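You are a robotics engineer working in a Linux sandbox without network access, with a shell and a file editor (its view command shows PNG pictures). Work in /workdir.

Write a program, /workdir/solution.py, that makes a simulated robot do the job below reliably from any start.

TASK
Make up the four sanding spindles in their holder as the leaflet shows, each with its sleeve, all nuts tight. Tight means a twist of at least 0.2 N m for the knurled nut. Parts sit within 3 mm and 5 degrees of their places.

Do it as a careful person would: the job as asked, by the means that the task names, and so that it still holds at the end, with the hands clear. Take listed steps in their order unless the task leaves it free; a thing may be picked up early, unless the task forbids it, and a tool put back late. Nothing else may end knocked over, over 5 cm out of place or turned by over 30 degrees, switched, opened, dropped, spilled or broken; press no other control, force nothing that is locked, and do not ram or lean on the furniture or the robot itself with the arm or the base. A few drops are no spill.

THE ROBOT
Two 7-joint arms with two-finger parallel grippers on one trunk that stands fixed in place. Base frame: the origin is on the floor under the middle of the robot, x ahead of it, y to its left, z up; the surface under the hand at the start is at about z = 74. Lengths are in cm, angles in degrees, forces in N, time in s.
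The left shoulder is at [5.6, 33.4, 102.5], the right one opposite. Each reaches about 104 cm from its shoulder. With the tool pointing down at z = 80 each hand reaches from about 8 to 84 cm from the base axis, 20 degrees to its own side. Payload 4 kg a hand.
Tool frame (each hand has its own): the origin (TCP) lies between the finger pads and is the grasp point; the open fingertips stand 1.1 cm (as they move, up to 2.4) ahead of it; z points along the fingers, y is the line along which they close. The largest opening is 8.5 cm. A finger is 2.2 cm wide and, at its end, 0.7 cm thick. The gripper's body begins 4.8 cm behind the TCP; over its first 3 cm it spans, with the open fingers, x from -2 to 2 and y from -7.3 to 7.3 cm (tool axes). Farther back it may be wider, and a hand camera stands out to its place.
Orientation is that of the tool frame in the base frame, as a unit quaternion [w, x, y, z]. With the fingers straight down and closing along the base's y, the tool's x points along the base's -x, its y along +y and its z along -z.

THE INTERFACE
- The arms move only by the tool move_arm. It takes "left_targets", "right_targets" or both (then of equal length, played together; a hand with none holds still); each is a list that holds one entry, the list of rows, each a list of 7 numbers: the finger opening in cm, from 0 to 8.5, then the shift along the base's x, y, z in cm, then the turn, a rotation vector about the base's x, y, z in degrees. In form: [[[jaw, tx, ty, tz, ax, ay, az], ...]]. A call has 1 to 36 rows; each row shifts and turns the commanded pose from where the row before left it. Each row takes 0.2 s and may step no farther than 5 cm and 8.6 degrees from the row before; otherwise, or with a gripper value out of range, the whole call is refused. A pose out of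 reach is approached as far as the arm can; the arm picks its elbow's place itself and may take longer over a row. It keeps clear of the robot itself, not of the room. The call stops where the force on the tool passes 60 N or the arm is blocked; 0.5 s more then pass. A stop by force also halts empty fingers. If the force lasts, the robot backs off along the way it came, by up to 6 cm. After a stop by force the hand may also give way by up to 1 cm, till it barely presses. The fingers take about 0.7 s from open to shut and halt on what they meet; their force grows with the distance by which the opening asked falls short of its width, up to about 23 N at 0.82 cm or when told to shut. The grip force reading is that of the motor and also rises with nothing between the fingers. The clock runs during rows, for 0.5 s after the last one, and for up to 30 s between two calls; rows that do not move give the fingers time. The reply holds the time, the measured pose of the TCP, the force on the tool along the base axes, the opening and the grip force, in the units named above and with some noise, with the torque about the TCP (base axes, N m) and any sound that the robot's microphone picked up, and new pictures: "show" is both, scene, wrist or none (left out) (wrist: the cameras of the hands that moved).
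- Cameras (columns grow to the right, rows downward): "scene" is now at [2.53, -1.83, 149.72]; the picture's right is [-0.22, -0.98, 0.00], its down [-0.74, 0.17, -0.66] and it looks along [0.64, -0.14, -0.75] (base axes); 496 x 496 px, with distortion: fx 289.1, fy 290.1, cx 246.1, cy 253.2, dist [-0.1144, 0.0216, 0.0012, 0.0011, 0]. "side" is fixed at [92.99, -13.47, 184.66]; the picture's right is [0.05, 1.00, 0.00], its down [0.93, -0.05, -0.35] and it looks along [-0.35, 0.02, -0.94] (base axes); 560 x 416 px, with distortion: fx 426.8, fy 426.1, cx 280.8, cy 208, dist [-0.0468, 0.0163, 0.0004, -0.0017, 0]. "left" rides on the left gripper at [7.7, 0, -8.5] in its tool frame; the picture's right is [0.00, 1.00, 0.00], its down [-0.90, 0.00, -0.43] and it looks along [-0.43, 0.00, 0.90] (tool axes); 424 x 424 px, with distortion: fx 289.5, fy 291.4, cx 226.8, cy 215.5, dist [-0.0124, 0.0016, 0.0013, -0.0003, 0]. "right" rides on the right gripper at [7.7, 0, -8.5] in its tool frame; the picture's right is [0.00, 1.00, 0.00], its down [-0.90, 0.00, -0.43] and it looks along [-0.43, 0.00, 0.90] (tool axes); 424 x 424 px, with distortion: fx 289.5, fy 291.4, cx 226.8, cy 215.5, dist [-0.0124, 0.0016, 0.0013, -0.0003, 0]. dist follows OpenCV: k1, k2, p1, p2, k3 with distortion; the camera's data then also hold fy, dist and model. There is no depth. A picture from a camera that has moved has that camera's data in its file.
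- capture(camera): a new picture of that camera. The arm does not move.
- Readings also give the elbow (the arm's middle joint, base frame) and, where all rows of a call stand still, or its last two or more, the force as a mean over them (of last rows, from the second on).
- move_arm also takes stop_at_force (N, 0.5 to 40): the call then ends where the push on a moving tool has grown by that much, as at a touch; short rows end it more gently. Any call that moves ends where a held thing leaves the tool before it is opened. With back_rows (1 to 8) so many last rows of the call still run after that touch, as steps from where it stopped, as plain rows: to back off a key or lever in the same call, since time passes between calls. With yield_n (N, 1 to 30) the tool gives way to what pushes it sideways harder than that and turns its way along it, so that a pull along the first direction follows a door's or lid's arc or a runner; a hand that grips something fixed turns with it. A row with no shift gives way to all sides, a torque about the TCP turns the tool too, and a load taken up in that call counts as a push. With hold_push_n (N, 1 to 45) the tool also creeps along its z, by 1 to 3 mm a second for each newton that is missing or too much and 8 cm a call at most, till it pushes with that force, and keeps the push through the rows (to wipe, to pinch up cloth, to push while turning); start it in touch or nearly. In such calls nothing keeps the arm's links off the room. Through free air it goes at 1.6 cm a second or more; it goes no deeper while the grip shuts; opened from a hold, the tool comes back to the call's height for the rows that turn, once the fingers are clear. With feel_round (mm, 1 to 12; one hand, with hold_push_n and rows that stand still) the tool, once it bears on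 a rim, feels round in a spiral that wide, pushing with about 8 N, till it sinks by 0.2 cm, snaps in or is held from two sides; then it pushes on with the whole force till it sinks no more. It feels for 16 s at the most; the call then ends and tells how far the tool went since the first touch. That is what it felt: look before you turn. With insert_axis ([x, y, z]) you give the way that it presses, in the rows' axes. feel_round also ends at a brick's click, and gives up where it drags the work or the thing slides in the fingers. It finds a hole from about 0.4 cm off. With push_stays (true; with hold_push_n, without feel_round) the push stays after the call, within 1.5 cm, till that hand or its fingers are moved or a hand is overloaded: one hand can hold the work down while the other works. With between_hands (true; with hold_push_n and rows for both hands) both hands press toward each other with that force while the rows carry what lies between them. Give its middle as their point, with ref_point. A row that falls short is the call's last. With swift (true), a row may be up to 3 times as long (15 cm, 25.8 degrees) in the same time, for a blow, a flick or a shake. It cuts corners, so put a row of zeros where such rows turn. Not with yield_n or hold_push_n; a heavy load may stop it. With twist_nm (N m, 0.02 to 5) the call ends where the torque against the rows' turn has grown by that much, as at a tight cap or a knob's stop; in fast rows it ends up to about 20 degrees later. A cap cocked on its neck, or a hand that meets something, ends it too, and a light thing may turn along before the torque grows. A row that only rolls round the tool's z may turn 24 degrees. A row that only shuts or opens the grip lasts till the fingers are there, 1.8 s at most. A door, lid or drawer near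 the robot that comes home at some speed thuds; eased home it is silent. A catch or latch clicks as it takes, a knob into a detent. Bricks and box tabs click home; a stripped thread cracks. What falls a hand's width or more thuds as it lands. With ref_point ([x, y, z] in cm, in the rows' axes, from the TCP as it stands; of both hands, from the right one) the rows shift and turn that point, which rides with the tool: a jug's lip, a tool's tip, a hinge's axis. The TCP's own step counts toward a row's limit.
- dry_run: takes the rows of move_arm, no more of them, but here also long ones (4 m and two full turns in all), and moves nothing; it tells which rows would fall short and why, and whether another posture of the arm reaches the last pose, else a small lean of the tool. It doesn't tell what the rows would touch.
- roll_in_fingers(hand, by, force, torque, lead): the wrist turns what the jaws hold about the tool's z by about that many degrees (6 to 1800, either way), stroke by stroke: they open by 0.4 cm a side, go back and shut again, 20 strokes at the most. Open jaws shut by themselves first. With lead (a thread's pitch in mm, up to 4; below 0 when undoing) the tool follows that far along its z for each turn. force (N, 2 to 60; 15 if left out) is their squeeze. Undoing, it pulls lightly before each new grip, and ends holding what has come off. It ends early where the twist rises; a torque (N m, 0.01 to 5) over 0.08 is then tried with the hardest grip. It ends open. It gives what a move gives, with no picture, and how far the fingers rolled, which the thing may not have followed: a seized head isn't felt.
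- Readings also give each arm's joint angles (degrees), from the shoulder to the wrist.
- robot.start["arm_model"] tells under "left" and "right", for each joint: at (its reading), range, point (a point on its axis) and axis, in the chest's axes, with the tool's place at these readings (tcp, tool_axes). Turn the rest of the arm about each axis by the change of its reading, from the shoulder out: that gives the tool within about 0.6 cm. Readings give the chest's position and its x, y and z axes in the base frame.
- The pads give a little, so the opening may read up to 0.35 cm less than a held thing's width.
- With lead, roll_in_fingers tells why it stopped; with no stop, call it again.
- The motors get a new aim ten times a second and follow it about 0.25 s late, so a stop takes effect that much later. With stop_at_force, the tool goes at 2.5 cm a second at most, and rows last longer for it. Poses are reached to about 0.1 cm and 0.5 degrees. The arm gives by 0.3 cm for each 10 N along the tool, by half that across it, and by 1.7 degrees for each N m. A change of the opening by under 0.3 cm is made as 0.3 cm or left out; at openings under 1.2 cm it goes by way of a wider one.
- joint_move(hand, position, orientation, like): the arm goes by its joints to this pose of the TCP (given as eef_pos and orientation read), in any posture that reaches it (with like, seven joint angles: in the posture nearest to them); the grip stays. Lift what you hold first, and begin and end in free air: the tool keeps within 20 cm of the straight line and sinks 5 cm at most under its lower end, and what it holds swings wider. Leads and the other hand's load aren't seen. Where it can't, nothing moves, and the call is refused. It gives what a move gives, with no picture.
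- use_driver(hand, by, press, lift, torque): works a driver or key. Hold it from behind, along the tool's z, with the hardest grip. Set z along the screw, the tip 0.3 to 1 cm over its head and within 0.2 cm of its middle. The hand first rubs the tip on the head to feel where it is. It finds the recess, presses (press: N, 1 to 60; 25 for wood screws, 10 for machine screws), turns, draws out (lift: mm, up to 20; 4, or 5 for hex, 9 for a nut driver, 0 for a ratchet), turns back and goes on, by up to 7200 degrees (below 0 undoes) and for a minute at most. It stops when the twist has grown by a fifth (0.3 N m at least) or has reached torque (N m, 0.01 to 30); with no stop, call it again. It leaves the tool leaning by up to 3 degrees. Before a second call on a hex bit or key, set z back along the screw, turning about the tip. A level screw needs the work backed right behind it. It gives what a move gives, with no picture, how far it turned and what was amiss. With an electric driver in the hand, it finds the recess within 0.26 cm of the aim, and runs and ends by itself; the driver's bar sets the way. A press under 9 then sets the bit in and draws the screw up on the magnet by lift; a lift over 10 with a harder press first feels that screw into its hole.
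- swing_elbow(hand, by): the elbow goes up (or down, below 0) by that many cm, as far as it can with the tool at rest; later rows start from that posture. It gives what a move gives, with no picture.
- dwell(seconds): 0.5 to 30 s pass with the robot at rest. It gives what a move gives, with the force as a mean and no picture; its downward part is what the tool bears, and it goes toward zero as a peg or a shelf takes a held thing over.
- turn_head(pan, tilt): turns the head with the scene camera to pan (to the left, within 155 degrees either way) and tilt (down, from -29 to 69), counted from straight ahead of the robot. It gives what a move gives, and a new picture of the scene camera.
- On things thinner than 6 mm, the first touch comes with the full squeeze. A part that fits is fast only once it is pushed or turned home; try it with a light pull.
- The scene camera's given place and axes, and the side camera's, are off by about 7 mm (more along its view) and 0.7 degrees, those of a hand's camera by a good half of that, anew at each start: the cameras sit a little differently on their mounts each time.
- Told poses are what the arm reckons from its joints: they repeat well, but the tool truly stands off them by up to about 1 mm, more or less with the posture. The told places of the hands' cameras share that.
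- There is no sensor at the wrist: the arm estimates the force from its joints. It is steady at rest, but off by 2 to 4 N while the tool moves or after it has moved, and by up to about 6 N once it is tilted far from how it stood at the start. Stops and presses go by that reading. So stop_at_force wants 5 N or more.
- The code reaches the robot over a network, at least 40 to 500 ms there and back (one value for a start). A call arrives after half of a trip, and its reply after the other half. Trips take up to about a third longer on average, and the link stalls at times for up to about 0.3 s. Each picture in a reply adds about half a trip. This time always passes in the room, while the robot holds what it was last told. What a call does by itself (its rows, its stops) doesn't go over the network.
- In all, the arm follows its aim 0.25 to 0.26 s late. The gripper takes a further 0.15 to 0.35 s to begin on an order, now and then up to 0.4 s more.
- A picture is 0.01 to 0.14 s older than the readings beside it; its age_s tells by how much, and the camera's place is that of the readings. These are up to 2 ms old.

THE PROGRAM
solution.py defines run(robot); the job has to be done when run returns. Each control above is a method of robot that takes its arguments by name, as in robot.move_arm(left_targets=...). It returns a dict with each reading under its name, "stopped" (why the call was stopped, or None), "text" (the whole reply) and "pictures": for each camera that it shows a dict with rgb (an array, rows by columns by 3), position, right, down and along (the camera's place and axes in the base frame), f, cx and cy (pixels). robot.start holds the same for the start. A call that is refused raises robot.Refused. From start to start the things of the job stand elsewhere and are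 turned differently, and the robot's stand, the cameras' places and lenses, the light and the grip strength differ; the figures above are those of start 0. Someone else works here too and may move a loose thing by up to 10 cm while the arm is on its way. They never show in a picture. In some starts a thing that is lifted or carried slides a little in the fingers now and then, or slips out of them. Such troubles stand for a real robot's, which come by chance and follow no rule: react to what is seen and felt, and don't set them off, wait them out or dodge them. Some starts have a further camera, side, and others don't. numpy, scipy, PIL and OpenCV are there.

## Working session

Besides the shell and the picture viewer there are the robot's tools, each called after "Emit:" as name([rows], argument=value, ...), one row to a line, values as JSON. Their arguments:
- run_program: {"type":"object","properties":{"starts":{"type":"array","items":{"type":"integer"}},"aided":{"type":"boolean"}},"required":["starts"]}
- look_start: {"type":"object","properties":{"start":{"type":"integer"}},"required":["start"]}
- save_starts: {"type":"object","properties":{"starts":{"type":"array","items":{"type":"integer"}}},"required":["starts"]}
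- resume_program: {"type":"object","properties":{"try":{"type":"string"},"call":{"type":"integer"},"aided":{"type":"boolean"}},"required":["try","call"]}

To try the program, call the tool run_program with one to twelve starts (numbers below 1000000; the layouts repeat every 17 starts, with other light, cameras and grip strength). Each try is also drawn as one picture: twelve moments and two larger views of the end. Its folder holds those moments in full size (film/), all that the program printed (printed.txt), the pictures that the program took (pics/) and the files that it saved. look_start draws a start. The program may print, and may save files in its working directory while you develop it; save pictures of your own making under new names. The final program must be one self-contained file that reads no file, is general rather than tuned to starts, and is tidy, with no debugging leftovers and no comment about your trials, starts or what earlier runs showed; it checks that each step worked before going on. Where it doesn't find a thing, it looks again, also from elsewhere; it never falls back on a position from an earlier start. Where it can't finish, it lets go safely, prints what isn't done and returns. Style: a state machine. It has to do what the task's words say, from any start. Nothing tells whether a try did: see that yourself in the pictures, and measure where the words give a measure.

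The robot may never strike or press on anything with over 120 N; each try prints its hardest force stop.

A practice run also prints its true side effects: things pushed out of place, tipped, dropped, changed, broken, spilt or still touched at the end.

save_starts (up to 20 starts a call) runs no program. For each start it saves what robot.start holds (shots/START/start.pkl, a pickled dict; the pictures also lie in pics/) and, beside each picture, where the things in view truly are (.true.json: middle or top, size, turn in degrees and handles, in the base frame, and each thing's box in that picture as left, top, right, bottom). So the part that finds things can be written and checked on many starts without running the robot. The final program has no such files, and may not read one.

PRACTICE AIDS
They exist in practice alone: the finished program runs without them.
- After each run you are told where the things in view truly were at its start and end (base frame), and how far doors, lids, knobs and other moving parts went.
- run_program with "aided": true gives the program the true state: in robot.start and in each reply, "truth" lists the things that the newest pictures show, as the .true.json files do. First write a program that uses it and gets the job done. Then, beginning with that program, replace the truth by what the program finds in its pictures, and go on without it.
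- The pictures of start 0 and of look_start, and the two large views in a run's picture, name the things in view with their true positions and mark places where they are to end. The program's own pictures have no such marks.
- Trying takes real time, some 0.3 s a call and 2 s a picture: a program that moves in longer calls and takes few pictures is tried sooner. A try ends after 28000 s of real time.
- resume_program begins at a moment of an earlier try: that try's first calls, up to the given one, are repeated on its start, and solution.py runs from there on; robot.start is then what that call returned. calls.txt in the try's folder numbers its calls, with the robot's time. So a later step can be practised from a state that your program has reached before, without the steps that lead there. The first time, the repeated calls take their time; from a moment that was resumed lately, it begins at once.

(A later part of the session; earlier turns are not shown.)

```bash
cd /workdir; cat src/p4_scene.py src/p5_plan.py
```

```text
# ---------------------------------------------------------------- what is known of the bench

class Scene:
    """The holder, the leaflet, the parts, and a map of where the table is bare or the stand's board lies."""
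    CELL = 0.5

    def __init__(self, holder, leaflet):
        self.holder, self.table = holder, holder.origin[2]
        self.leaflet = leaflet and Frame(np.array([*leaflet.origin[:2], self.table]), leaflet.yaw)
        self.loose, self.mounted = [], []
        self.grid = level_grid(MAP_LOW, MAP_HIGH, self.CELL, self.table)
        self.bare, self.board = np.zeros((2, *self.grid.shape[:2]), bool)
        self.board_gap = np.full(self.board.shape, 99.0)
        # Boxes in the holder's frame: from and to along it, half width, height.
        self.boxes = [(*HOLDER_ENDS, HOLDER_HALF_WIDTH, 3.1), (HOLDER_ENDS[0] - 2.8, HOLDER_ENDS[1] + 2.8, 1.4, 0.6)]
        self.boxes += [(at - 0.7, at + 0.7, 0.7, SPINDLE_TIP) for at in SPINDLE_AT]

    def alike(self, kind):
        """The mounted parts that have the colour of this kind."""
        return [part.points(0.1) for part in self.mounted if part.kind.family == kind.family]

    def fixtures(self):
        hulls = [self.holder.to_base(corners((a, b), (-half, half), (0, top))) for a, b, half, top in self.boxes]
        if self.leaflet:
            span = (-LEAFLET_HALF_WIDTH, LEAFLET_HALF_WIDTH)
            ridge = LEAFLET_HEIGHT * math.tan(math.radians(LEAFLET_LEAN))
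            hulls.append(self.leaflet.to_base(np.r_[corners((0, LEAFLET_DEPTH), span, (0,)),
                                                    corners((ridge,), span, (LEAFLET_HEIGHT,))]))
        return hulls + [part.points(0.1) for part in self.mounted]

    def observe(self, view, held=None, sought=None):
        """Takes in a picture; gives the loose parts that it shows, those of the sought kind even if fallen."""
        blind = view.fingers | view.cover([held.points(0.4)] if held else [])
        hidden = blind | view.cover(self.fixtures(), 1)
        shown = find_upright(view, self.table, hidden)
        if sought and sought.family != "washer":
            sure = view.cover([part.points() for part in shown if part.support > 0.9], 2)
            shown += find_fallen(view, sought, self.table, hidden | sure)
        unseen = []
        for part in self.loose:
            rivals = [new for new in shown if overlap(part, new)]
            if any(abs(new.tilt - part.tilt) < 45 for new in rivals):
                continue
            if again := track(view, part, blind) or track(view, part, hidden):
                shown.append(again)
            elif not rivals and not has_gone(view, part, hidden):
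                unseen.append(part)
        shown = distinct(shown)
        self.loose = shown + unseen
        self.map_ground(view, hidden | view.cover([part.points(0.2) for part in self.loose]))
        return shown

    def forget(self, part):
        self.loose = [other for other in self.loose if other is not part]

    def map_ground(self, view, hidden):
        below = apart(self.grid, view.eye) < 1.2 * (view.eye[2] - self.table)
        bare = below & (view.lay_flat([view.table & ~hidden], self.grid)[0] > 0.9)
        board = below & (view.lay_flat([view.wood & ~grow(hidden, 6)], self.grid + STAND_BOARD * UP)[0] > 0.9)
        board = cv2.morphologyEx(np.uint8(board), cv2.MORPH_OPEN, np.ones((2, 2))) > 0
        self.bare = (self.bare | bare) & ~board
        self.board = (self.board & ~bare) | board
        self.board_gap = cv2.distanceTransform(np.uint8(~self.board), cv2.DIST_L2, 5) * self.CELL - self.CELL

    def on_map(self, layer, points):
        return map_coordinates(layer, ((points[:, :2] - MAP_LOW) / self.CELL).T, order=1, mode="nearest")

    def gaps(self, points, but=None):
        """How far each point is from the things on the table, but for one part."""
        u, v, height = self.holder.from_base(points).T
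        gaps = [np.max([a - u, u - b, np.abs(v) - half, height - top], axis=0) for a, b, half, top in self.boxes]
        gaps.append(np.maximum(self.on_map(self.board_gap, points), height - STAND_BOARD))
        gaps += [part.gap(points) for part in self.loose + self.mounted if part is not but]
        if self.leaflet:
            u, v, _ = self.leaflet.from_base(points).T
            cos, sin, _ = heading(LEAFLET_LEAN)
            gaps.append(np.max([height * sin - u * cos, u - LEAFLET_DEPTH, np.abs(v) - LEAFLET_HALF_WIDTH,
                                height - LEAFLET_HEIGHT], axis=0) - 1.0)
        return np.min(gaps, axis=0)

    def clearance(self, pose, points, but=None):
        """The least gap of points that ride with the tool."""
        return self.gaps(pose.at + points @ pose.axes.T, but).min()

    def free_spot(self, near, suits):
        """A roomy and near place on the bare table that suits, else None."""
        bare = cv2.morphologyEx(np.uint8(self.bare), cv2.MORPH_CLOSE, np.ones((5, 5)))
        spots = self.grid[::4, ::4].reshape(-1, 3)
        room = np.minimum(self.on_map(cv2.distanceTransform(bare, cv2.DIST_L2, 5) * self.CELL, spots), self.gaps(spots))
        order = np.argsort(0.06 * apart(spots, near) - np.minimum(room, 8))
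        return next(filter(suits, spots[order[room[order] > 4]]), None)
# ---------------------------------------------------------------- planning

TRAVEL = 17.0           # height of the TCP over the table while it crosses the bench
OVERVIEW = 32.0
TIP_OVER_FOOT = {"drum": 2.3, "sleeve": 2.3, "washer": -0.2, "nut": 0.45}
PARKING = {"left": (38.0, 25.0, 102.0), "right": (33.0, -56.0, 102.0)}
INBOARD = 39.0          # the hand keeps to the right of this y if it can: the room at the left isn't seen
DETOUR = 2.5            # the cost of setting a part down and taking it anew
TURNING_LEAN = -30      # a fallen part taken at this lean is set down a quarter turn further


@dataclass
class Grip:
    """A way to take a part."""
    hand: Hand
    part: Solid
    pose: Pose
    opening: float
    cost: float = 0.0


def grip_pose(part, yaw, lean, table):
    """The pose at which the shut fingers hold a part by its sides; the yaw follows a part that lies."""
    sin = math.sin(math.radians(lean))
    if part.upright:
        back = PAD_HALF_WIDTH * min(2 * sin, 0.6)
        floor = table + (0.05 if part.kind.family == "washer" else 0.35) + (PAD_HALF_WIDTH - back) * sin
        tips = np.array([*part.foot[:2], max(part.foot[2] + TIP_OVER_FOOT[part.kind.family], floor)])
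    else:
        if part.lying:
            yaw += (bearing(part.axis) - yaw + 90) % 180 - 90
        back, tips = 0.0, part.bottom + max(part.half_height - 1.0, 0.2 + PAD_HALF_WIDTH * abs(sin)) * UP
        if lean < 0:    # the pads must clear the table after the turn, too
            tips = tips + min(0.3, (part.kind.height / 2 if part.lying else part.kind.radius) - 1.15) * heading(yaw)
    return Pose(tips - attitude(yaw, lean) @ [-back, 0, fingertip(2 * part.kind.radius)], yaw, lean)


def carrying_pose(held, spot, yaw):
    """The pose at which a held part, given in the tool frame, rests on a spot, as upright as the lean allows."""
    lean = (math.degrees(math.atan2(held.axis[0], -held.axis[2])) + 20) % 90 - 20
    return Pose(spot - held.moved(0, attitude(yaw, lean)).bottom, yaw, lean)


def can_work(hand, pose, table):
    """Whether the hand can go straight down to this pose, clear of the other one in its parking place."""
    other = PARKING["right" if hand.name == "left" else "left"]
    return (hand.reaches(pose) and hand.reaches(pose.at_height(table + TRAVEL))
            and min(apart(pose.at, other), apart(pose.wrist, other)) > 22)


def grip_poses(part, hand, table, direct):
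    """Poses in which to take a part, each with the cost of the moves that it entails.

    A direct grip puts an upright part straight on its spindle, or turns a fallen one the right way.
    """
    yaws = [hand.yaw_at(part.middle, winding) for winding in range(25, 320, 90 if part.lying else 10)]
    for lean in [0 if part.upright else TURNING_LEAN] if direct else range(0, 50, 10):
        for yaw in yaws:
            pose = grip_pose(part, yaw, lean, table)
            if not (direct and part.kind is NUT and part.lying and part.axis @ heading(pose.yaw) > 0):
                yield pose, (0 if direct else DETOUR + lean / 20) + ((hand.winding(pose) - 170) / 150) ** 2


def plan_grip(scene, part, hand, direct, failed=()):
    """The best grip of this hand, with room for the fingers and a free view, unlike those that failed; else None."""
    grips = []
    for spare, penalty in ((1.6, 0), (0.9, 1)):
        opening = 2 * part.kind.radius + spare
        points = hand_points(opening)
        for pose, cost in grip_poses(part, hand, scene.table, direct):
            if can_work(hand, pose, scene.table) and (room := scene.clearance(pose, points, part)) > 0.35:
                eyes = pose.at + pose.axes @ CAMERA_AT + np.outer([0, 6], UP)
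                rays = np.linspace([part.middle + UP] * 2, eyes, 30).reshape(-1, 3)
                sight = scene.gaps(rays, part).min() - part.kind.radius
                outboard = (pose.at + points @ pose.axes.T)[:, 1].max() - INBOARD
                repeats = sum(old.hand is hand and apart(old.pose.at, pose.at) < 2 and abs(old.pose.yaw - pose.yaw) < 45
                              for old in failed)
                cost += penalty + 2 * max(0, 1.5 - room) + max(0, -sight) + max(0, outboard) + 2 * repeats
                grips.append(Grip(hand, part, pose, opening, cost))
        if any(grip.cost < DETOUR for grip in grips):
            break
    return min(grips, key=lambda grip: grip.cost, default=None)


def plan_route(scene, hand, start, end):
    """Waypoints between two poses at the height of travel; they draw back where reach or room is short."""
    points = hand_points(OPEN)[::3]

    def drawn_back(pose):
        at = hand.shoulder + min(apart(pose.at, hand.shoulder), 44) * heading(bearing(pose.at - hand.shoulder))
        return Pose(np.array([*at[:2], pose.at[2]]), pose.yaw)

    def passable(route):
        poses = [a.towards(b, share) for a, b in zip([start] + route, route) for share in np.linspace(0.1, 0.9, 12)]
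        return all(hand.reaches(pose) and scene.clearance(pose, points) > 0.5 for pose in poses)

    routes = [end], [drawn_back(start), end], [drawn_back(end), end], [drawn_back(start), drawn_back(end), end]
    return next((route for route in routes if passable(route)), routes[-1])
```

```bash
cd /workdir; sed -n 1,300p src/p6_job.py
```

```text
# ---------------------------------------------------------------- the job

TABLE = 74.0
SOFT_SQUEEZE = 0.32     # a harder grip cracks a sleeve and closes a drum's bore
TIGHT = 0.2             # N m
THREAD_LEAD = 1.25      # mm
SETBACKS_PER_STEP = 8


class State(Enum):
    SURVEY = auto()
    CALIBRATE = auto()
    NEXT_STEP = auto()
    CHOOSE = auto()
    SEARCH = auto()
    APPROACH = auto()
    GRASP = auto()
    SET_DOWN = auto()
    ALIGN = auto()
    FIT = auto()
    TIGHTEN = auto()
    CHECK = auto()
    RESEAT = auto()
    RECOVER = auto()
    FINISH = auto()
    END = auto()


@dataclass(eq=False)
class Step:
    """One part to be put on one spindle."""
    kind: Kind
    spindle: int
    setbacks: int = 0
    offered: bool = False       # a part has been over the spindle, and may be on it
    twist: float = 0.0          # to which a nut was tightened
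    done: bool = False
    failed: list = field(default_factory=list)      # the grips that did not get hold of a part

    def __str__(self):
        return f"{self.kind} on the {SIZES[self.spindle]} spindle"

    @property
    def seat(self):
        """The height of the seated part's foot over the table."""
        if self.kind is NUT:
            return DRUM_TOP + (WASHERS[0].height if self.spindle else 0.0)
        return DRUM_TOP if self.kind.family == "washer" else FLANGE_TOP


class Job:
    """The state machine: each state is the method of its name, which gives the next state."""

    def __init__(self, robot):
        self.link = Link(robot)
        self.left, self.right = Hand(self.link, "left"), Hand(self.link, "right")
        self.steps = [Step(kind, SIZES.index(kind.size)) for kind in DRUMS + SLEEVES + WASHERS]
        self.steps += [Step(NUT, spindle) for spindle in range(4)]
        self.views = []         # the pictures of the survey
        self.scene = None
        self.stations = []      # for each spindle: the hand that fits its parts, its yaw, and where it sees the axis
        self.step = self.grip = None
        self.hand = self.left   # the hand at work; the other one is parked
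        self.held = None        # the part in its fingers, in the tool frame
        self.viewpoints = []    # from where the step's part is still to be looked for

    def run(self):
        state = State.SURVEY
        while state is not State.END:
            try:
                state = getattr(self, state.name.lower())()
            except (Trouble, self.link.robot.Refused) as trouble:
                print(f"{self.step or 'getting ready'}: {trouble}")
                state = self.after_trouble(state)

    def after_trouble(self, state):
        if state is State.FINISH:
            return State.END
        if self.step is None:
            return State.FINISH
        self.step.setbacks += 1
        if state in (State.APPROACH, State.GRASP):
            self.step.failed.append(self.grip)
        return State.RECOVER if self.step.setbacks <= SETBACKS_PER_STEP + 2 else State.FINISH

    # ---- moving about and looking

    @property
    def table(self):
        return self.scene.table if self.scene else TABLE

    def use(self, hand):
        if hand is not self.hand:
            self.park()
            self.hand = hand

    def park(self):
        self.travel(Pose(np.array(PARKING[self.hand.name]), 180 * self.hand.side))
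        self.hand.unwind_shoulder()

    def rise(self):
        pose = self.hand.pose
        if pose.at[2] < self.table + TRAVEL - 0.5:
            self.hand.must_go(self.hand.within_reach(pose.at_height(self.table + TRAVEL)), step=1.5)

    def travel(self, goal):
        """Crosses the bench at a safe height, to the goal or to a place above it."""
        hand = self.hand
        self.rise()
        start, end = hand.pose, hand.within_reach(goal.at_height(max(goal.at[2], self.table + TRAVEL)))
        for waypoint in plan_route(self.scene, hand, start, end) if self.scene else [end]:
            stride = 1 if hand is self.left else 2
            legs = 1 + int(max(abs(waypoint.yaw - start.yaw) / 60, apart(waypoint.at, start.at) / 20) / stride)
            for leg in range(1, legs + 1):
                hand.must_go(start.towards(waypoint, leg / legs))
                hand.lift_elbow()
            start = waypoint

    def overview(self, x, y):
        """The hand and pose that look straight down on a place from high up."""
        hand = self.left if y > 0 else self.right
        return hand, Pose(np.array([x, y, self.table + OVERVIEW]), 180 * hand.side, 28)

    def look_from(self, hand, pose):
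        self.use(hand)
        self.travel(pose)
        return hand.look()

    def further_viewpoints(self):
        places = [(48, y) for y in (-12, -36, -60)] + [(72, y) for y in (-60, -36, -12, 6, 24)]
        places += [(58, 22), (48, 22), (48, 2), (58, 2), (58, -12), (58, -36), (58, -60)]
        return [self.overview(x, y) for x, y in places]

    def viewpoints_around(self, place):
        """Close views of a place from several sides."""
        hand = min((self.left, self.right), key=lambda hand: apart(hand.shoulder, place))
        at = np.array([*place[:2], self.table + TRAVEL + 5])
        poses = [hand.within_reach(Pose(at, hand.yaw_at(at, winding), 10)) for winding in (180, 250, 110)]
        return [(hand, pose) for pose in poses if hand.reaches(pose) and self.scene.clearance(pose, hand_points(OPEN)) > 1]

    # ---- getting ready

    def survey(self):
        """Looks over the bench with both hand cameras, and finds the holder and the leaflet."""
        for y in (-12, -36, -60, 22, 2):
            self.add_view(*self.overview(58, y))
        others = iter(self.further_viewpoints())
        while (holder := find_holder(self.views, TABLE)) is None:
            viewpoint = next(others, None)
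            if viewpoint is None:
                raise Trouble("the holder is not to be seen")
            self.add_view(*viewpoint)
        self.rebuild_scene(holder)
        return State.CALIBRATE

    def add_view(self, hand, pose):
        try:
            self.views.append(self.look_from(hand, pose))
        except Trouble as trouble:
            print(f"getting ready: one view is left out, {trouble}")

    def rebuild_scene(self, holder):
        self.scene = Scene(holder, find_leaflet(self.views, holder.origin[2]))
        for view in self.views:
            self.scene.observe(view)

    def calibrate(self):
        """Sights the flanges from all sides and feels the table's height, to correct holder and cameras."""
        holder = self.scene.holder
        for hand, along in ((self.left, 4), (self.right, 12)):
            at = holder.to_base([along, 0, TRAVEL + 1])
            for winding in (220, 290, 130, 45):
                pose = hand.within_reach(Pose(at, hand.yaw_at(at, winding)))
                if hand.reaches(pose) and abs(pose.lean) < 25 and self.scene.clearance(pose, hand_points(OPEN)) > 1:
                    self.add_view(hand, pose)
        holder = Frame(np.array([*holder.origin[:2], self.feel_table()]), holder.yaw)
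        for _ in range(2):
            sightings = [(view, seen) for view in self.views if (seen := sight_flanges(view, holder, view.fingers))]
            if len(sightings) < 3:
                raise Trouble("the holder's flanges are not to be seen")
            holder = calibrate(sightings, holder, 0.04)
            for view in self.views:
                view.place()
        self.rebuild_scene(holder)
        self.stations = [self.sight_spindle(spindle) for spindle in range(4)]
        return State.NEXT_STEP

    def feel_table(self):
        hand = self.hand

        def over(spot):
            return Pose(spot + (fingertip(3.0) + 3) * UP, hand.yaw_at(spot, 180))

        spot = self.scene.free_spot(self.scene.holder.to_base([12, -12, 0]), lambda spot: can_work(hand, over(spot), TABLE))
        if spot is None:
            raise Trouble("no free place on the table")
        pose = over(spot)
        hand.jaw = 3.0
        self.travel(pose)
        hand.must_go(pose, stop_at_force=2 * TOUCH)
        if not hand.touch_down(6, 0.15):
            raise Trouble("the table is not to be felt")
        height = hand.position[2] - fingertip(hand.opening)
        self.rise()
        hand.jaw = OPEN
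        return height

    def sight_spindle(self, spindle):
        """Measures a spindle's place in the posture in which parts are put on it."""
        flange = flanges(self.scene.holder)[spindle]
        at = flange.foot + (TRAVEL - 2 - FLANGE_TOP) * UP
        poses = {hand: Pose(at, hand.yaw_along(self.scene.holder.yaw, at)) for hand in (self.right, self.left)}
        hand = next((hand for hand in poses if can_work(hand, poses[hand], self.table)),
                    min(poses, key=lambda hand: apart(hand.shoulder, at)))
        self.use(hand)
        self.travel(poses[hand])
        hand.must_go(poses[hand])
        view = hand.look()
        hidden = view.fingers | view.cover([Solid(Kind("spindle", "", 0.65, 6.4), flange.foot).points()], 2)
        seen = fit_solid(view, flange, hidden, (0.15, 0.15, 0, 0, 0, 0.05))
        axis = seen.foot if seen.support > 0.7 and apart(seen.foot, flange.foot) < 0.25 else flange.foot
        return hand, poses[hand].yaw, axis - FLANGE_TOP * UP

    # ---- fetching a part

    def next_step(self):
        """Takes up the first step that is neither done nor given up, and needs none that was given up."""
        given_up = {step.spindle for step in self.steps if not step.done and step.setbacks > SETBACKS_PER_STEP}
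        self.step = next((step for step in self.steps if not step.done and step.spindle not in given_up), None)
        self.viewpoints = self.further_viewpoints()
        return State.CHOOSE if self.step else State.FINISH

    def choose(self):
        """Chooses part, hand and grip: if it can, so that the part goes straight to its spindle."""
        parts = [part for part in self.scene.loose if part.kind == self.step.kind]
        grips = [plan_grip(self.scene, part, self.taker(part), True, self.step.failed) for part in parts]
        if not any(grip and grip.cost < DETOUR for grip in grips):
            grips += [plan_grip(self.scene, part, hand, False, self.step.failed)
                      for part in parts for hand in (self.left, self.right)]
        if not any(grips):
            return State.SEARCH
        self.grip = min(filter(None, grips), key=lambda grip: grip.cost - 10 * grip.part.support)
        return State.APPROACH

    def taker(self, part):
        """The hand that puts an upright part on its spindle, or that turns a fallen one."""
        return self.stations[self.step.spindle][0] if part.upright else self.right

    def search(self):
        if not self.viewpoints:
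            print(f"{self.step}: found no such part within reach")
            self.step.setbacks = SETBACKS_PER_STEP + 1
            return State.NEXT_STEP
        self.hand.jaw = OPEN
        self.scene.observe(self.look_from(*self.viewpoints.pop(0)), sought=self.step.kind)
        return State.CHOOSE

    def approach(self):
        """Comes down over the part in two stages, and measures it anew at each."""
        hand = self.grip.hand
        self.use(hand)
        self.rise()
        hand.jaw = self.grip.opening
        self.travel(self.grip.pose)
        self.confirm_part()
        part, pose = self.grip.part, self.grip.pose
        hand.must_go(pose.at_height(part.middle[2] + part.half_height + fingertip(hand.jaw) + 2.7), step=1.5)
        self.confirm_part()
        return State.GRASP

    def confirm_part(self):
        old, pose = self.grip.part, self.grip.pose
        shown = self.scene.observe(self.hand.look(), sought=old.kind)
        part = next((part for part in shown if part.kind == old.kind and apart(part.middle, old.middle) < 1.5
                     and (part.axis @ old.axis if old.kind is NUT else abs(part.axis @ old.axis)) > 0.9), None)
        if part is None:
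            self.scene.forget(old)
            self.viewpoints = self.viewpoints_around(old.middle) + self.further_viewpoints()
            raise Trouble("the part is not as it was seen")
        self.grip = replace(self.grip, part=part, pose=grip_pose(part, pose.yaw, pose.lean, self.table))
        if self.scene.clearance(self.grip.pose, hand_points(self.grip.opening), part) < 0.15:
            raise Trouble("something is in the fingers' way")

    def grasp(self):
        """Shuts the fingers on the part, and measures how it sits in them."""
        hand, part, pose = self.hand, self.grip.part, self.grip.pose
        width = 2 * part.kind.radius
        hand.must_go(pose.at_height(hand.aim[2]))
        if part.kind.family == "washer" and part.foot[2] < self.table + 1:
            hand.must_go(pose.at_height(pose.at[2] + 0.2), step=0.5, stop_at_force=1.5 * TOUCH)
            if not hand.touch_down(1.2, 0.08):
                raise Trouble("the table is not to be felt")
            pose = pose.at_height(hand.position[2] + (fingertip(width) - fingertip(hand.opening)) * pose.axes[:, 2] @ -UP)
            hand.must_go(pose)
        else:
            hand.must_go(pose, step=0.5, stop_at_force=1.5 * TOUCH)
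            hand.settle(pose)
        hand.set_jaw(width - SOFT_SQUEEZE if part.kind.family in ("drum", "sleeve") else 0.0)
        if not self.grips(part.kind):
            raise Trouble(f"the fingers shut to {hand.opening:.2f} cm, not on the part")
```

```bash
cd /workdir; sed -n 300,540p src/p6_job.py; ls dev; cat dev/trace.py dev/hook.py dev/ed.py
```

```text
            raise Trouble(f"the fingers shut to {hand.opening:.2f} cm, not on the part")
        self.hold(part)
        self.scene.forget(part)
        self.hold(self.measure_held(hand.look(), self.carried, (0.2, 0.1, 0, 0, 0, 0.08)))
        self.viewpoints = self.further_viewpoints()
        direct = part.upright and hand is self.taker(part) and pose.lean == 0
        return State.ALIGN if direct else State.SET_DOWN

    def grips(self, kind):
        return abs(self.hand.opening - 2 * kind.radius) < 0.3 and self.hand.read("grip_force") > 1.5

    def hold(self, part):
        axes = self.hand.axes
        self.held = part.moved(-axes.T @ self.hand.position, axes.T)

    @property
    def carried(self):
        """The held part in the base frame."""
        return self.held.moved(self.hand.position, self.hand.axes)

    def measure_held(self, view, guess, slack):
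        hidden = view.fingers | view.cover(self.scene.alike(guess.kind))
        part = fit_solid(view, guess, hidden, slack, (6, 3, 2), self.hand.pose.yaw)
        if part.support < 0.6:
            raise Trouble("the part does not sit in the fingers as it should")
        return part

    def follow_slide(self, view):
        """Measures how far the held part has slid down in the fingers, and takes that into account."""
        known = self.carried
        slide = best_shift(view, [known], view.fingers, np.arange(0.1, -2, -0.05)[:, None] * UP)
        part = self.measure_held(view, replace(known, foot=known.foot + slide), (0.04, 0.04, 0.2, 0, 1.5, 0.02))
        slid = known.foot[2] - part.foot[2]
        if part.tilt > 3:
            self.hold(part)
            raise Trouble("the part has turned in the fingers")
        if slid > 0.25:
            self.hold(replace(known, foot=known.foot - slid * UP))
        return slid

    def set_down(self):
        """Sets the part on a free spot where it can be taken directly; a fallen one gets its quarter turn."""
        hand, kind = self.hand, self.held.kind
        points = hand_points(2 * kind.radius + 1.6)
        steep = carrying_pose(self.held, np.zeros(3), 0).lean > 45

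        def over(spot):
            return carrying_pose(self.held, spot, hand.yaw_at(spot, winding))

        def placed(spot):
            return resting(kind, spot, over(spot).axes @ self.held.axis)

        def suits(spot):
            pose, part = over(spot), placed(spot)
            return (can_work(hand, pose, self.table) and abs(pose.wrist[1] + 15) < 45
                    and apart(spot, PARKING["left"]) > 25 and apart(spot, self.taker(part).shoulder) < 64
                    and self.scene.clearance(pose, points) > 1.5
                    and (grip := plan_grip(self.scene, part, self.taker(part), True)) and grip.cost < 1)

        for winding in (100, 80) if steep else (180, 100, 260):
            if (spot := self.scene.free_spot(self.stations[self.step.spindle][2], suits)) is not None:
                break
        else:
            raise Trouble("no free place on the table")
        self.travel(over(spot))
        self.scene.observe(hand.look(), self.carried)
        if not suits(spot):
            raise Trouble("the spot is not free any more")
        hand.must_go(over(spot + 3 * UP), step=1.5)
        hand.must_go(over(spot + 1 * UP), step=0.5, stop_at_force=1.5 * TOUCH)
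        hand.touch_down(1.5, 0.12)
        self.scene.loose.append(replace(placed(np.array([*self.carried.middle[:2], self.table])), support=1.0))
        self.let_go(kind)
        self.step.offered = False
        return State.CHOOSE

    def let_go(self, kind):
        self.hand.set_jaw(2 * kind.radius + 1.4)
        self.held = None
        self.rise()

    # ---- putting it on

    def align(self):
        """Brings the part over its spindle, as it sits in the fingers now."""
        hand, (_, yaw, axis) = self.hand, self.stations[self.step.spindle]
        above = axis + (SPINDLE_TIP + 1.6) * UP
        self.travel(carrying_pose(self.held, above, yaw))
        self.step.offered = True
        hand.must_go(carrying_pose(self.held, above, yaw), step=1.0)
        if self.follow_slide(hand.look()) > (1.5 if self.step.kind.height > 2 else 0.25):
            raise Trouble("the part has slid too far in the fingers")
        pose = carrying_pose(self.held, above - 1.0 * UP, yaw)
        hand.must_go(pose, step=0.3)
        hand.settle(pose)
        return State.FIT

    def foot_height(self):
        return self.carried.bottom[2] - self.table

    def fit(self):
        """Lowers the part on to its seat; a nut only on to the start of the thread."""
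        hand, family = self.hand, self.step.kind.family
        over_seat, tolerance, step = {"washer": (0.2, 0.3, 0.15), "nut": (THREAD_RUN, 0.16, 0.06)}.get(family, (0, 1.5, 0.2))
        rest = self.step.seat + over_seat
        for _ in range(3):
            hand.touch_down(self.foot_height() - rest + 0.4, step)
            if not self.grips(self.step.kind):
                raise Trouble("the part has left the fingers")
            if self.foot_height() < rest + tolerance:
                break
            hand.send([np.zeros(6)] * 2, hold_push_n=7, feel_round=3)
            hand.resync()
        else:
            raise Trouble("the part does not go on")
        if family == "nut":
            return State.TIGHTEN
        self.let_go(self.step.kind)
        return State.CHECK

    def tighten(self):
        """Runs the nut down its thread until it has twice in a row withstood the twist, then turns it home."""
        hand, self.held = self.hand, None
        self.step.twist, stops = 0.0, 0
        for _ in range(8):
            reply = self.link.call("roll_in_fingers", hand=hand.name, by=90 if stops else 720, torque=TIGHT, lead=THREAD_LEAD)
            hand.resync()
            stops = stops + 1 if "torque asked for" in (reply["stopped"] or "") else 0
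            if stops == 2:
                self.step.twist = self.turn_home()
                break
        self.let_go(NUT)
        hand.lift_elbow()
        return State.CHECK

    def turn_home(self):
        """Turns the seated nut on with the hardest grip, till the fingers slide round its knurl; gives the twist.

        The fingers open while they still turn, because the least turn back would loosen the nut.
        """
        hand, axis = self.hand, self.stations[self.step.spindle][2]
        at, yaw, twists = np.array([*axis[:2], hand.position[2]]), hand.yaw_at(axis, 170), []
        hand.jaw = 2 * NUT.radius + 1.4
        hand.must_go(Pose(at, yaw + 60))
        hand.settle(Pose(at, yaw + 60))
        hand.set_jaw(0.0)
        if not self.grips(NUT):
            raise Trouble("the nut is not in the fingers")
        for rows in [[np.r_[0, 0, 0, 0, 0, -8]] * 8] + [[np.r_[0, 0, 0, 0, 0, -3]]] * 20:
            hand.send(rows)
            twists.append(hand.read("moment")[2])
        hand.jaw = 2 * NUT.radius + 1.4
        hand.send([np.r_[0, 0, 0, 0, 0, -2]] * 6)
        return max(twists)

    def check(self):
        """Looks whether the part sits on its seat; if none shows, also from two other sides."""
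        step = self.step
        hand, yaw, axis = self.stations[step.spindle]
        seat = Solid(step.kind, axis + step.seat * UP)
        hand.jaw = OPEN
        for other_yaw in (yaw, hand.yaw_at(axis, 185), hand.yaw_at(axis, 130)):
            view = self.look_from(hand, Pose(axis + TRAVEL * UP, other_yaw))
            hidden = view.fingers | view.cover(self.scene.alike(step.kind))
            if part := find_on_spindle(view, seat, SPINDLE_TIP + 0.3 - step.seat, hidden):
                break
        else:
            step.offered, step.twist = False, 0.0
            return State.CHOOSE
        seated = part.foot[2] - seat.foot[2] < 0.3 and part.tilt < 5
        if not seated or step.kind is NUT and step.twist < TIGHT:
            self.grip = Grip(hand, part, grip_pose(part, yaw, 0, self.table), 2 * step.kind.radius + 1.6)
            return State.RESEAT
        self.scene.mounted.append(seat)
        self.scene.observe(view)
        step.done = True
        return State.NEXT_STEP

    def reseat(self):
        """Takes hold of a part that hangs on its spindle, to lift or unscrew it and put it on anew."""
        hand, step = self.hand, self.step
        print(f"{step}: not home yet")
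        step.setbacks += 1
        if step.setbacks > SETBACKS_PER_STEP:
            return State.NEXT_STEP
        hand.jaw = self.grip.opening
        self.travel(self.grip.pose)
        if step.kind is not NUT:
            return State.GRASP
        hand.must_go(self.grip.pose, step=0.5, stop_at_force=1.5 * TOUCH)
        if step.setbacks % 2 or self.grip.part.foot[2] < self.table + step.seat + 0.2:
            return State.TIGHTEN
        step.twist = 0.0
        for _ in range(2):
            if self.link.call("roll_in_fingers", hand=hand.name, by=-1440, lead=-THREAD_LEAD)["stopped"]:
                break
        hand.resync()
        hand.set_jaw(0.0)
        if not self.grips(NUT):
            raise Trouble("the nut is not in the fingers")
        pose = hand.pose
        self.hold(Solid(NUT, pose.at + self.grip.part.foot - self.grip.pose.at))
        return State.SET_DOWN

    # ---- after a setback, and at the end

    def recover(self):
        hand = self.hand
        hand.resync()
        lost = self.held and not self.grips(self.held.kind)
        if lost:
            self.held = None
            self.step.offered |= apart(hand.position, self.stations[self.step.spindle][2]) < 6
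            self.viewpoints = self.viewpoints_around(hand.position) + self.further_viewpoints()
        if self.held:
            self.rise()
            return State.SET_DOWN
        hand.set_jaw(max(hand.jaw, self.grip.opening if self.grip else OPEN))
        self.rise()
        if self.step.setbacks > SETBACKS_PER_STEP:
            return State.NEXT_STEP
        return State.CHECK if self.step.offered else State.SEARCH if lost else State.CHOOSE

    def finish(self):
        undone = [str(step) for step in self.steps if not step.done]
        twists = ", ".join(f"{step.twist:.2f}" for step in self.steps if step.kind is NUT)
        print("Not done: " + "; ".join(undone) if undone else f"All four spindles are made up; twists felt at the nuts: {twists} N m.")
        self.hand.resync()
        if self.held:
            self.hand.touch_down(self.foot_height() + 0.5, 0.3)
            self.let_go(self.held.kind)
        self.park()
        return State.END


def run(robot):
    Job(robot).run()
E.pkl
base.py
build.sh
cal008.pkl
cal9.pkl
cal9b.pkl
cl.py
e1.py
e2.py
e3.py
e4.py
e5.py
ed.py
ev.py
exp1.py
exp2.py
exp3.py
exp4.py
exp5.py
hook.py
js.py
kin.py
lg.py
ly.py
m.png
m2.png
mont.py
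nv.py
pv.py
rec.py
s1.py
s2.py
sl.py
slips.py
src_v10
src_v20
t1.py
t2.py
t3.py
t4.py
t5.py
t6.py
t7.py
t8.py
tk.py
tl.py
tone.py
tq.py
tq2.py
trace.py
v1.py
v10.py
v2.py
v3.py
v4.py
v5.py
v6.py
v7.py
v8.py
v9.py
vis.py


# ---- development trace
def _wrap(name):
    f = getattr(Job, name)
    def g(self, *a, **k):
        r = f(self, *a, **k); h = self.hand
        np.set_printoptions(suppress=True, precision=2, linewidth=200)
        x = ''
        if name == 'choose' and r is State.APPROACH:
            q = self.grip; x = f'{q.hand.name} {q.part.foot} w{q.hand.winding(q.pose):.0f} l{q.pose.lean} c{q.cost:.1f}'
        elif name == 'next_step': x = f'===== {self.step}'
        elif name == 'calibrate': x = f'{self.scene.holder} ' + ' '.join(f'{s[0].name[0]}{s[2][:2]}' for s in self.stations) + f' loose {len(self.scene.loose)}'
        elif name == 'measure_held':
            c = self.carried; x = f'{r.foot} d{h.axes.T @ (r.foot - c.foot)} tilt {r.tilt:.1f} g{r.grown:.2f} s{r.support:.2f} v{r.visible:.2f} o{h.opening} gf{h.read("grip_force")}'
        else: x = f'{h.name} {h.position} F{h.read("ft_force")}' + (f' foot {self.foot_height():.2f}' if self.held else '')
        print(f't{self.link.reply["t"]:.0f} {name}', x); return r
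    setattr(Job, name, g)
for _n in [s.name.lower() for s in State if s is not State.END] + ['measure_held']: _wrap(_n)
_lg = Job.let_go
def _let_go(self, k):
    if self.held: print(f'   let go at {self.foot_height():.2f} F{self.hand.read("ft_force")}')
    _lg(self, k)
Job.let_go = _let_go

_fos = find_on_spindle
def find_on_spindle(view, seat, *a):
    p = _fos(view, seat, *a)
    print('   on spindle', p and f'{p.foot - seat.foot} tilt {p.tilt:.0f} s{p.support:.2f} v{p.visible:.2f}'); return p


# ---- development hook: records every call
import pickle as _pk, traceback as _tb, builtins as _bi
class _Rec:
    def __init__(s, robot):
        s._r = robot; s.start = robot.start; s.Refused = robot.Refused; s.calls = []
    def __getattr__(s, name):
        f = getattr(s._r, name)
        def g(**kw):
            try:
                r = f(**kw)
            except s._r.Refused as e:
                s.calls.append((name, kw, 'REFUSED ' + str(e))); raise
            s.calls.append((name, kw, r)); return r
        return g
_run = run
def run(robot):
    global print
    rec = _Rec(robot); f = open('log.txt', 'w')
    def print(*a): _bi.print(f'[{len(rec.calls)}]', *a, file=f, flush=True)
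    try:
        _run(rec)
    except Exception:
        print(_tb.format_exc()); _bi.print(_tb.format_exc()[-600:])
    finally:
        _pk.dump((rec.start, rec.calls), open('rec.pkl', 'wb'))
def sub(p,*pairs):
    p='/workdir/src/'+p; s=open(p).read()
    for a,b in pairs:
        if isinstance(a,tuple):
            i=s.index(a[0]); j=s.index(a[1],i) if a[1] else len(s); s=s[:i]+b+s[j:]
        else:
            assert s.count(a)==1,(p,a,s.count(a)); s=s.replace(a,b)
    open(p,'w').write(s)
```

```bash
cd /workdir; cat dev/exp5.py; cat dev/rec.py; cat dev/exp1.py; cat dev/tq2.py; cat dev/tq.py; cat dev/ev.py; cat dev/ly.py; cat dev/v10.py; cat dev/tk.py
```

```text
def run(robot):
    link = Link(robot); hand = Hand(link, 'right'); hand.jaw = 4.3
    hand.must_go(Pose(np.array([52., -14, 112]), -180))
    hand.must_go(Pose(np.array([50., -6, 122]), -90, 55))
    r = robot.turn_head(pan=-12, tilt=35); import pickle
    out = [(link.reply, robot.capture(camera='scene'))]
    hand.must_go(Pose(np.array([40., 2, 128]), -90, 70))
    out.append((link.reply, robot.capture(camera='scene')))
    pickle.dump(out, open('g.pkl', 'wb'))
import pickle,glob,sys,os,numpy as np,cv2
np.set_printoptions(suppress=True,precision=2,linewidth=170)
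sys.path.insert(0,'/workdir/dev')
from mont import mont
def load(d): return pickle.load(open(d+'/rec.pkl','rb'))
def src(parts=None):
    fs=sorted(glob.glob('/workdir/src/p*.py'))
    return '\n\n'.join(open(f).read().rstrip('\n')+'\n' for f in fs[:parts])
def mod(parts=None):
    import types
    m=types.ModuleType('sol'); sys.modules['sol']=m; open('/tmp/sol.py','w').write(src(parts)); exec(compile(src(parts),'/tmp/sol.py','exec'),m.__dict__); return m
def shots(d):
    s,calls=load(d)
    last=s
    for i,(n,kw,r) in enumerate(calls):
        if isinstance(r,dict) and 'left_eef_pos' in r: last=r
        if n=='capture' and kw['camera'] in('left','right'): yield i,kw['camera'],{**last,**r}
def truth(d):
    s,calls=load(d); T={}
    for r in [s]+[c[2] for c in calls if isinstance(c[2],dict)]:
        for t in r.get('truth') or []: T[(t['name'],tuple(t['centre']))]=t
    return list(T.values())

# ---- experiment: tip parts over on purpose, stand them up again, skip the mounting
import random as _rd
_init = Job.__init__
def _i(self, robot):
    _init(self, robot); _rd.seed(int(robot.start['left_eef_pos'][0]*100))
    self.steps = [s for s in self.steps if s.kind.family != 'washer']; self.steps = self.steps[7:10] + [self.steps[k] for k in (0, 3, 4)]
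Job.__init__ = _i
def _align(self):
    st = self.step; st.n = getattr(st, 'n', 0) + 1; hand = self.hand
    if st.n > (2 if st.kind is NUT else 1):
        Job.set_down(self); st.done = True; return State.NEXT_STEP
    for _ in range(50):
        lean, w = _rd.choice([(80, 100), (70, 100), (70, 85), (60, 100), (60, 265), (55, 265), (75, 265)] if st.kind is NUT else [(65, 100), (65, 265), (65, 75), (65, 120), (-52, 100), (-52, 180), (-52, 250), (-52, 140)])
        po = lambda s: Pose(s + (7.5 if lean < 70 else 9.5) * UP, hand.yaw_at(s, w), lean)
        spot = self.scene.free_spot(np.array([_rd.uniform(42, 70), _rd.uniform(-50, 0), 74]), lambda s: can_work(hand, po(s), self.table) and abs(po(s).wrist[1] + 20) < 40 and -55 < s[1] < 5 and s[0] > 42 and self.scene.clearance(po(s), hand_points(OPEN)) > 1.5)
        if spot is not None: break
    if spot is None: Job.set_down(self); st.done = True; return State.NEXT_STEP
    self.travel(po(spot)); hand.must_go(po(spot)); hand.set_jaw(OPEN); st.setbacks = 0
    raise Trouble(f'dropped on purpose at {spot} lean {lean} w {w}')
Job.align = _align
_ch = Job.choose
def _choose(self):
    L = self.scene.loose
    if any(p.kind is NUT and not p.upright for p in L) and self.step.kind is NUT:
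        sc = self.scene; hid = [p for p in L if p.kind is NUT and p.upright]
        for p in hid: p.support -= 5
        r = _ch(self)
        for p in hid: p.support += 5
        return r
    return _ch(self)
Job.choose = _choose
_obs = Scene.observe
def _o(self, view, held=None, sought=None):
    r = _obs(self, view, held, sought)
    if sought: print('   sees', [f'{p.middle} a{p.axis} s{p.support:.2f}' for p in r if p.kind == sought])
    return r
Scene.observe = _o
from rec import *
for a in sys.argv[1:]:
    d,n0=a.split(':'); r,s=d.split('_'); st,calls=load(f'/workdir/runs/{int(r):03d}_start{s}'); i=int(n0)-1
    key=next(k for k in calls[i][1] if k.endswith('_targets')); h=key[:-8]; p=calls[i][2][h+'_eef_pos']
    def ny(c):
        y=[t['yaw'] for t in c[2].get('truth') or [] if 'nut' in t['name'] and np.hypot(t['centre'][0]-p[0],t['centre'][1]-p[1])<1]
        return int(y[0]) if y else None
    print(a,[(c[2]['text'].split('fingers rolled: ')[1].split()[0:3:2],ny(c),c[2][h+'_eef_pos']) for c in calls[i-12:i] if c[0]=='roll_in_fingers'])
    cs=calls[i-1:i+21]
    print('  M',' '.join(f"{100*c[2][h+'_moment'][2]:4.0f}" for c in cs)); print('  o',' '.join(f"{100*(c[2][h+'_opening']-2.6):4.0f}" for c in cs)); print('  n',' '.join(f"{ny(c):4d}" for c in cs))
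    print('  g',' '.join(f"{c[2][h+'_grip_force']:4.0f}" for c in cs))
# twists of the finishing strokes, and the nut's true turn during and after them
from rec import *
for d in sorted(glob.glob('/workdir/runs/'+sys.argv[1])):
    st,calls=load(d); print(d[-11:])
    i=0
    while i<len(calls):
        n,kw,r=calls[i]; key=next((k for k in kw if k.endswith('_targets')),None)
        if key and len(kw[key][0])>=4 and kw[key][0][0][0]==0 and kw[key][0][0][1:4]==[0,0,0] and kw[key][0][0][6]<=-7:
            h=key[:-8]; j=i
            while calls[j][1].get(key,[[[1]]])[0][0][0]==0: j+=1
            m=np.array([c[2][h+'_moment'][2] for c in calls[i:j]]); p=r[h+'_eef_pos']
            def ny(c):
                y=[t['yaw'] for t in c[2].get('truth') or [] if 'nut' in t['name'] and np.hypot(t['centre'][0]-p[0],t['centre'][1]-p[1])<1]
                return int(y[0]) if y else None
            k=i
            while calls[k][0]!='roll_in_fingers': k-=1
            q=k
            while calls[q-1][0]=='roll_in_fingers': q-=1
            rolled=[float(c[2]['text'].split('fingers rolled: ')[1].split()[0]) for c in calls[q:k+1]]
            F=np.array([c[2][h+'_ft_force'] for c in calls[i:j]])
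            print(f"  {i+1} {h[0]} gf{r[h+'_grip_force']:.0f} mean {m.mean():.2f} top {np.sort(m)[-3:]} nut {ny(calls[q-1])},{ny(calls[k])},{ny(calls[i-1])},{ny(calls[i])},{ny(calls[j-1])},{ny(calls[j+3])} rolled {int(sum(rolled))}/{int(rolled[-1])} z{p[2]} F{np.abs(F).max(0)}")
            i=j
        i+=1
# offline data: calibrated views with truth
from rec import *
import itertools
S=mod()
def cal(d):
    f=d+'/cal.pkl'
    if not os.path.exists(f):
        M={'left':np.zeros(6),'right':np.zeros(6)}
        vs=[S.View(r['pictures'][h],r[h+'_eef_pos'],r[h+'_opening'],M[h]) for i,h,r in itertools.islice(shots(d),13)]
        H=S.find_holder(vs[:5],74)
        for it in range(2):
            H=S.calibrate([(v,s) for v in vs if (s:=S.sight_flanges(v,H,v.fingers))],H,.04)
            for v in vs: v.place()
        L=S.find_leaflet(vs,74); pickle.dump((H.origin,H.yaw,M,(L.origin,L.yaw)),open(f,'wb'))
    o,y,M,L=pickle.load(open(f,'rb')); return S.Frame(o,y),M,S.Frame(*L)
def kind_of(t):
    k=[q for f in S.FAMILIES.values() for q in f if q.family in t['name'] and q.size in t['name'] and 'stand' not in t['name']]
    return k[0] if k else None
def frames(d):
    H,M,L=cal(d)
    for i,h,r in shots(d):
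        v=S.View(r['pictures'][h],r[h+'_eef_pos'],r[h+'_opening'],M[h]); v.i=i+1; v.g=r[h+'_grip_force']; v.h=h
        sc=S.Scene(H,L); v.T=[]
        for t in r.get('truth') or []:
            k=kind_of(t)
            if not k: continue
            s=S.Solid(k,np.array(t['centre'])-[0,0,k.height/2]); s.t=t; v.T.append(s)
            s.where='held' if v.g>1.5 and np.linalg.norm(s.middle-v.tcp)<4.5 else 'mounted' if min(S.apart(s.foot,f.foot) for f in S.flanges(H))<.6 else 'loose'
            if s.where=='mounted': sc.mounted.append(s)
        yield v,sc
def crop(v,s,half=50):
    c=np.int32(np.clip(v.project(s.middle),half,423-half)); return v.rgb[c[1]-half:c[1]+half,c[0]-half:c[0]+half,::-1].astype(np.uint8)
def pmap(f,xs):
    from multiprocessing import Pool
    cv2.setNumThreads(1); return Pool(2).map(f,xs,1)
# ly.py run lo hi [kindfilter] : fallen parts found vs truth
from ev import *
def one(d):
  out=[];ims=[];lab=[];n=0
  for v,sc in frames(d):
    if not int(sys.argv[2])<v.i<int(sys.argv[3]): continue
    held=[s for s in v.T if s.where=='held']
    hid=v.fingers|v.cover(sc.fixtures(),1)|v.cover([s.points(1.5) for s in held]); up=S.find_upright(v,sc.table,hid); hid2=hid|v.cover([p.points() for p in up if p.support>.9],2)
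    fall=[s for s in v.T if s.t['tilt']>20 and (s.kind is S.NUT or s.t['tilt']<160) and s.where=='loose']
    ks={s.kind for s in fall}|{S.NUT}; F=[p for k in ks if k.family!='washer' for p in S.find_fallen(v,k,sc.table,hid2)]
    A=S.distinct(F+up); F=[p for p in A if not p.upright]
    for p in F+[q for q in A if q.kind is S.NUT and q.upright]:
        m=[s for s in v.T if s.kind==p.kind and S.apart(s.middle,p.middle)<.8 and abs(s.t['tilt']-p.tilt)<15]
        if not m: out.append(f'{v.i} FALSE {p.kind} {p.middle} {p.axis} s{p.support:.2f} v{p.visible:.2f}'); ims.append(cv2.resize(crop(v,p,40),None,fx=2,fy=2)); lab.append(f'F{v.i}')
        elif not p.upright: n+=1; out.append(f'{v.i} ok {p.kind} {p.middle-m[0].middle} t{p.tilt:.0f} y{S.bearing(p.axis):.0f}/{m[0].t["yaw"]} s{p.support:.2f} v{p.visible:.2f}') if len(sys.argv)>4 and p.lying else 0
    for s in fall:
        px=v.project(s.middle)
        if not any(S.apart(s.middle,p.middle)<.8 for p in F) and (px>25).all() and (px<400).all() and not v.fingers[int(px[1]),int(px[0])] and S.apart(s.middle,v.eye)<v.eye[2]-74:
            ims.append(cv2.resize(crop(v,s,40),None,fx=2,fy=2)); lab.append(f'M{v.i} t{s.t["tilt"]}')
  return out+[f'{d[-11:]} found {n} shown {len(ims)}'],ims,lab
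R=pmap(one,sorted(glob.glob('/workdir/runs/'+sys.argv[1])))
for r in R: print('\n'.join(r[0]))
ims=sum([r[1] for r in R],[]); lab=sum([r[2] for r in R],[])
if ims: mont(ims[:48],'/workdir/dev/m.png',8,1,lab[:48])
# on-spindle check, slides and loose detection on recorded pictures
from ev import *
def work(d):
    P=[];miss=[];out=[];n=0
    for v,sc in frames(d):
        F=S.flanges(sc.holder); k=min(range(4),key=lambda k:S.apart(F[k].foot,v.tcp))
        if v.g<1.5 and S.apart(F[k].foot,v.tcp)<.5 and 88<v.tcp[2]<91.6:
            for kind in [S.SLEEVES[k],S.NUT]+([S.DRUMS[k-1],S.WASHERS[k-1]] if k else []):
                st=S.Step(kind,k); seat=S.Solid(kind,F[k].foot+(st.seat-3.2)*S.UP)
                here=[m.kind.family for m in sc.mounted if S.apart(m.foot,seat.foot)<.6]; order=['drum','sleeve','washer','nut']
                if any(order.index(f)>order.index(kind.family) for f in here) or here.count('nut')>1: continue
                hid=v.fingers|v.cover([m.points(.1) for m in sc.mounted if m.kind.family==kind.family and S.apart(m.foot,seat.foot)>.6])
                p=S.find_on_spindle(v,seat,9.9-st.seat,hid)
                if bool(p)!=(kind.family in here): out.append(f'{d[-7:]} {v.i} {st} wrong {p}'); miss.append((crop(v,seat),f'{v.i} {kind}'))
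                elif p: P.append((kind.family,p.foot[2]-seat.foot[2],p.support,S.own_colour(v,p,hid),p.tilt))
        held=[s for s in v.T if s.where=='held']
        hid=v.fingers|v.cover(sc.fixtures(),1)|v.cover([s.points(.4) for s in held]); got=set()
        for s in S.find_upright(v,sc.table,hid):
            t=min(v.T,key=lambda t:S.apart(t.foot,s.foot),default=None)
            if t and S.apart(t.foot,s.foot)<.7 and t.kind==s.kind: got.add(id(t)); n+=1
            else: out.append(f'{d[-7:]} {v.i} false {s.kind} {s.foot} g{s.grown:.2f} s{s.support:.2f} v{s.visible:.2f}'); miss.append((crop(v,s),f'{v.i} F {s.kind}'))
        for t in v.T:
            if t.where=='loose' and id(t) not in got and t.t['tilt']<3 and S.apart(t.foot,v.tcp)<3 and v.g<1.5:
                ok=S.track(v,t,v.fingers); out.append(f'{d[-7:]} {v.i} missed {t.kind} tracked {bool(ok)}')
                if not ok: miss.append((crop(v,t),f'{v.i} M {t.kind}'))
    return P,miss,out,n
if __name__=='__main__':
    R=pmap(work,sorted(sum((glob.glob('/workdir/runs/'+a) for a in sys.argv[1:]),[]))); P=sum((r[0] for r in R),[]); miss=sum((r[1] for r in R),[])
    print('\n'.join(l for r in R for l in r[2] if 'True' not in l)[:5000]); print('found',sum(r[3] for r in R),'tracked only',sum('True' in l for r in R for l in r[2]))
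    for f in ('drum','sleeve','washer','nut'):
        A=np.array([p[1:] for p in P if p[0]==f])
        if len(A): print(f,len(A),'dz',np.percentile(A[:,0],[0,50,100]),'sup',np.percentile(A[:,1],[0,50]),'col',np.percentile(A[:,2],[0,50]),'tilt',A[:,3].max())
    os.system('rm -f /workdir/dev/m.png')
    if miss: mont([m[0] for m in miss[:40]],'/workdir/dev/m.png',8,1.6,[m[1] for m in miss[:40]])
# track() on true places (should hold) and on emptied places (should not)
from ev import *
def stats(v,t,hid):
    f=S.fit_on_table(v,S.replace(t,foot=t.foot+[.08,-.05,0]),hid)
    _,px,nm=S.outline(v,f.points()); seen=S.in_sight(v,px,hid); out=np.r_[(px+5*nm)[seen],(px+12*nm)[seen]]
    return [f.support,f.visible,f.grown,S.own_colour(v,f,hid),v.sample(v.table|v.wood,out).mean() if seen.any() else 0,S.apart(f.foot,t.foot)]
def work(d):
    R=[];old={}
    for v,sc in frames(d):
        if v.g>1.5: continue
        hid=v.fingers|v.cover(sc.fixtures(),1)
        for t in v.T:
            if t.where!='loose' or 3<t.t['tilt']<177: continue
            old[(t.kind,round(t.foot[0]),round(t.foot[1]))]=t
            if S.apart(t.foot,v.tcp)<12 and v.tcp[2]<98:
                s=stats(v,t,hid)
                if s[1]>.55 or S.apart(t.foot,v.tcp)<2: R.append((1,d[-7:],v.i,t.kind,s,bool(S.track(v,t,v.fingers) or S.track(v,t,hid)),crop(v,t)))
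        for t in old.values():
            if S.apart(t.foot,v.tcp)<12 and v.tcp[2]<98 and all(S.apart(t.foot,u.foot)>1.5 for u in v.T):
                s=stats(v,t,v.fingers)
                if s[1]>.55: R.append((0,d[-7:],v.i,t.kind,s,bool(S.track(v,t,v.fingers) or S.track(v,t,hid)),crop(v,t)))
    return R
if __name__=='__main__':
    R=sum(pmap(work,sorted(sum((glob.glob('/workdir/runs/'+a) for a in sys.argv[1:]),[]))),[])
    print('true',sum(r[0] for r in R),'empty',sum(not r[0] for r in R))
    bad=[r for r in R if r[0]!=r[5]]
    for r in bad[:48]: print(r[0],r[1],r[2],r[3],np.array(r[4]))
    for f in S.FAMILIES:
        E=sorted([r for r in R if not r[0] and r[3].family==f],key=lambda r:-r[4][0]); print('empty',f,len(E),[np.array(r[4][:4]) for r in E[:3]])
    if bad: mont([r[6] for r in bad[:48]],'/workdir/dev/m.png',8,1.7,[f'{r[0]} {r[1][-2:]}:{r[2]}' for r in bad[:48]])
```

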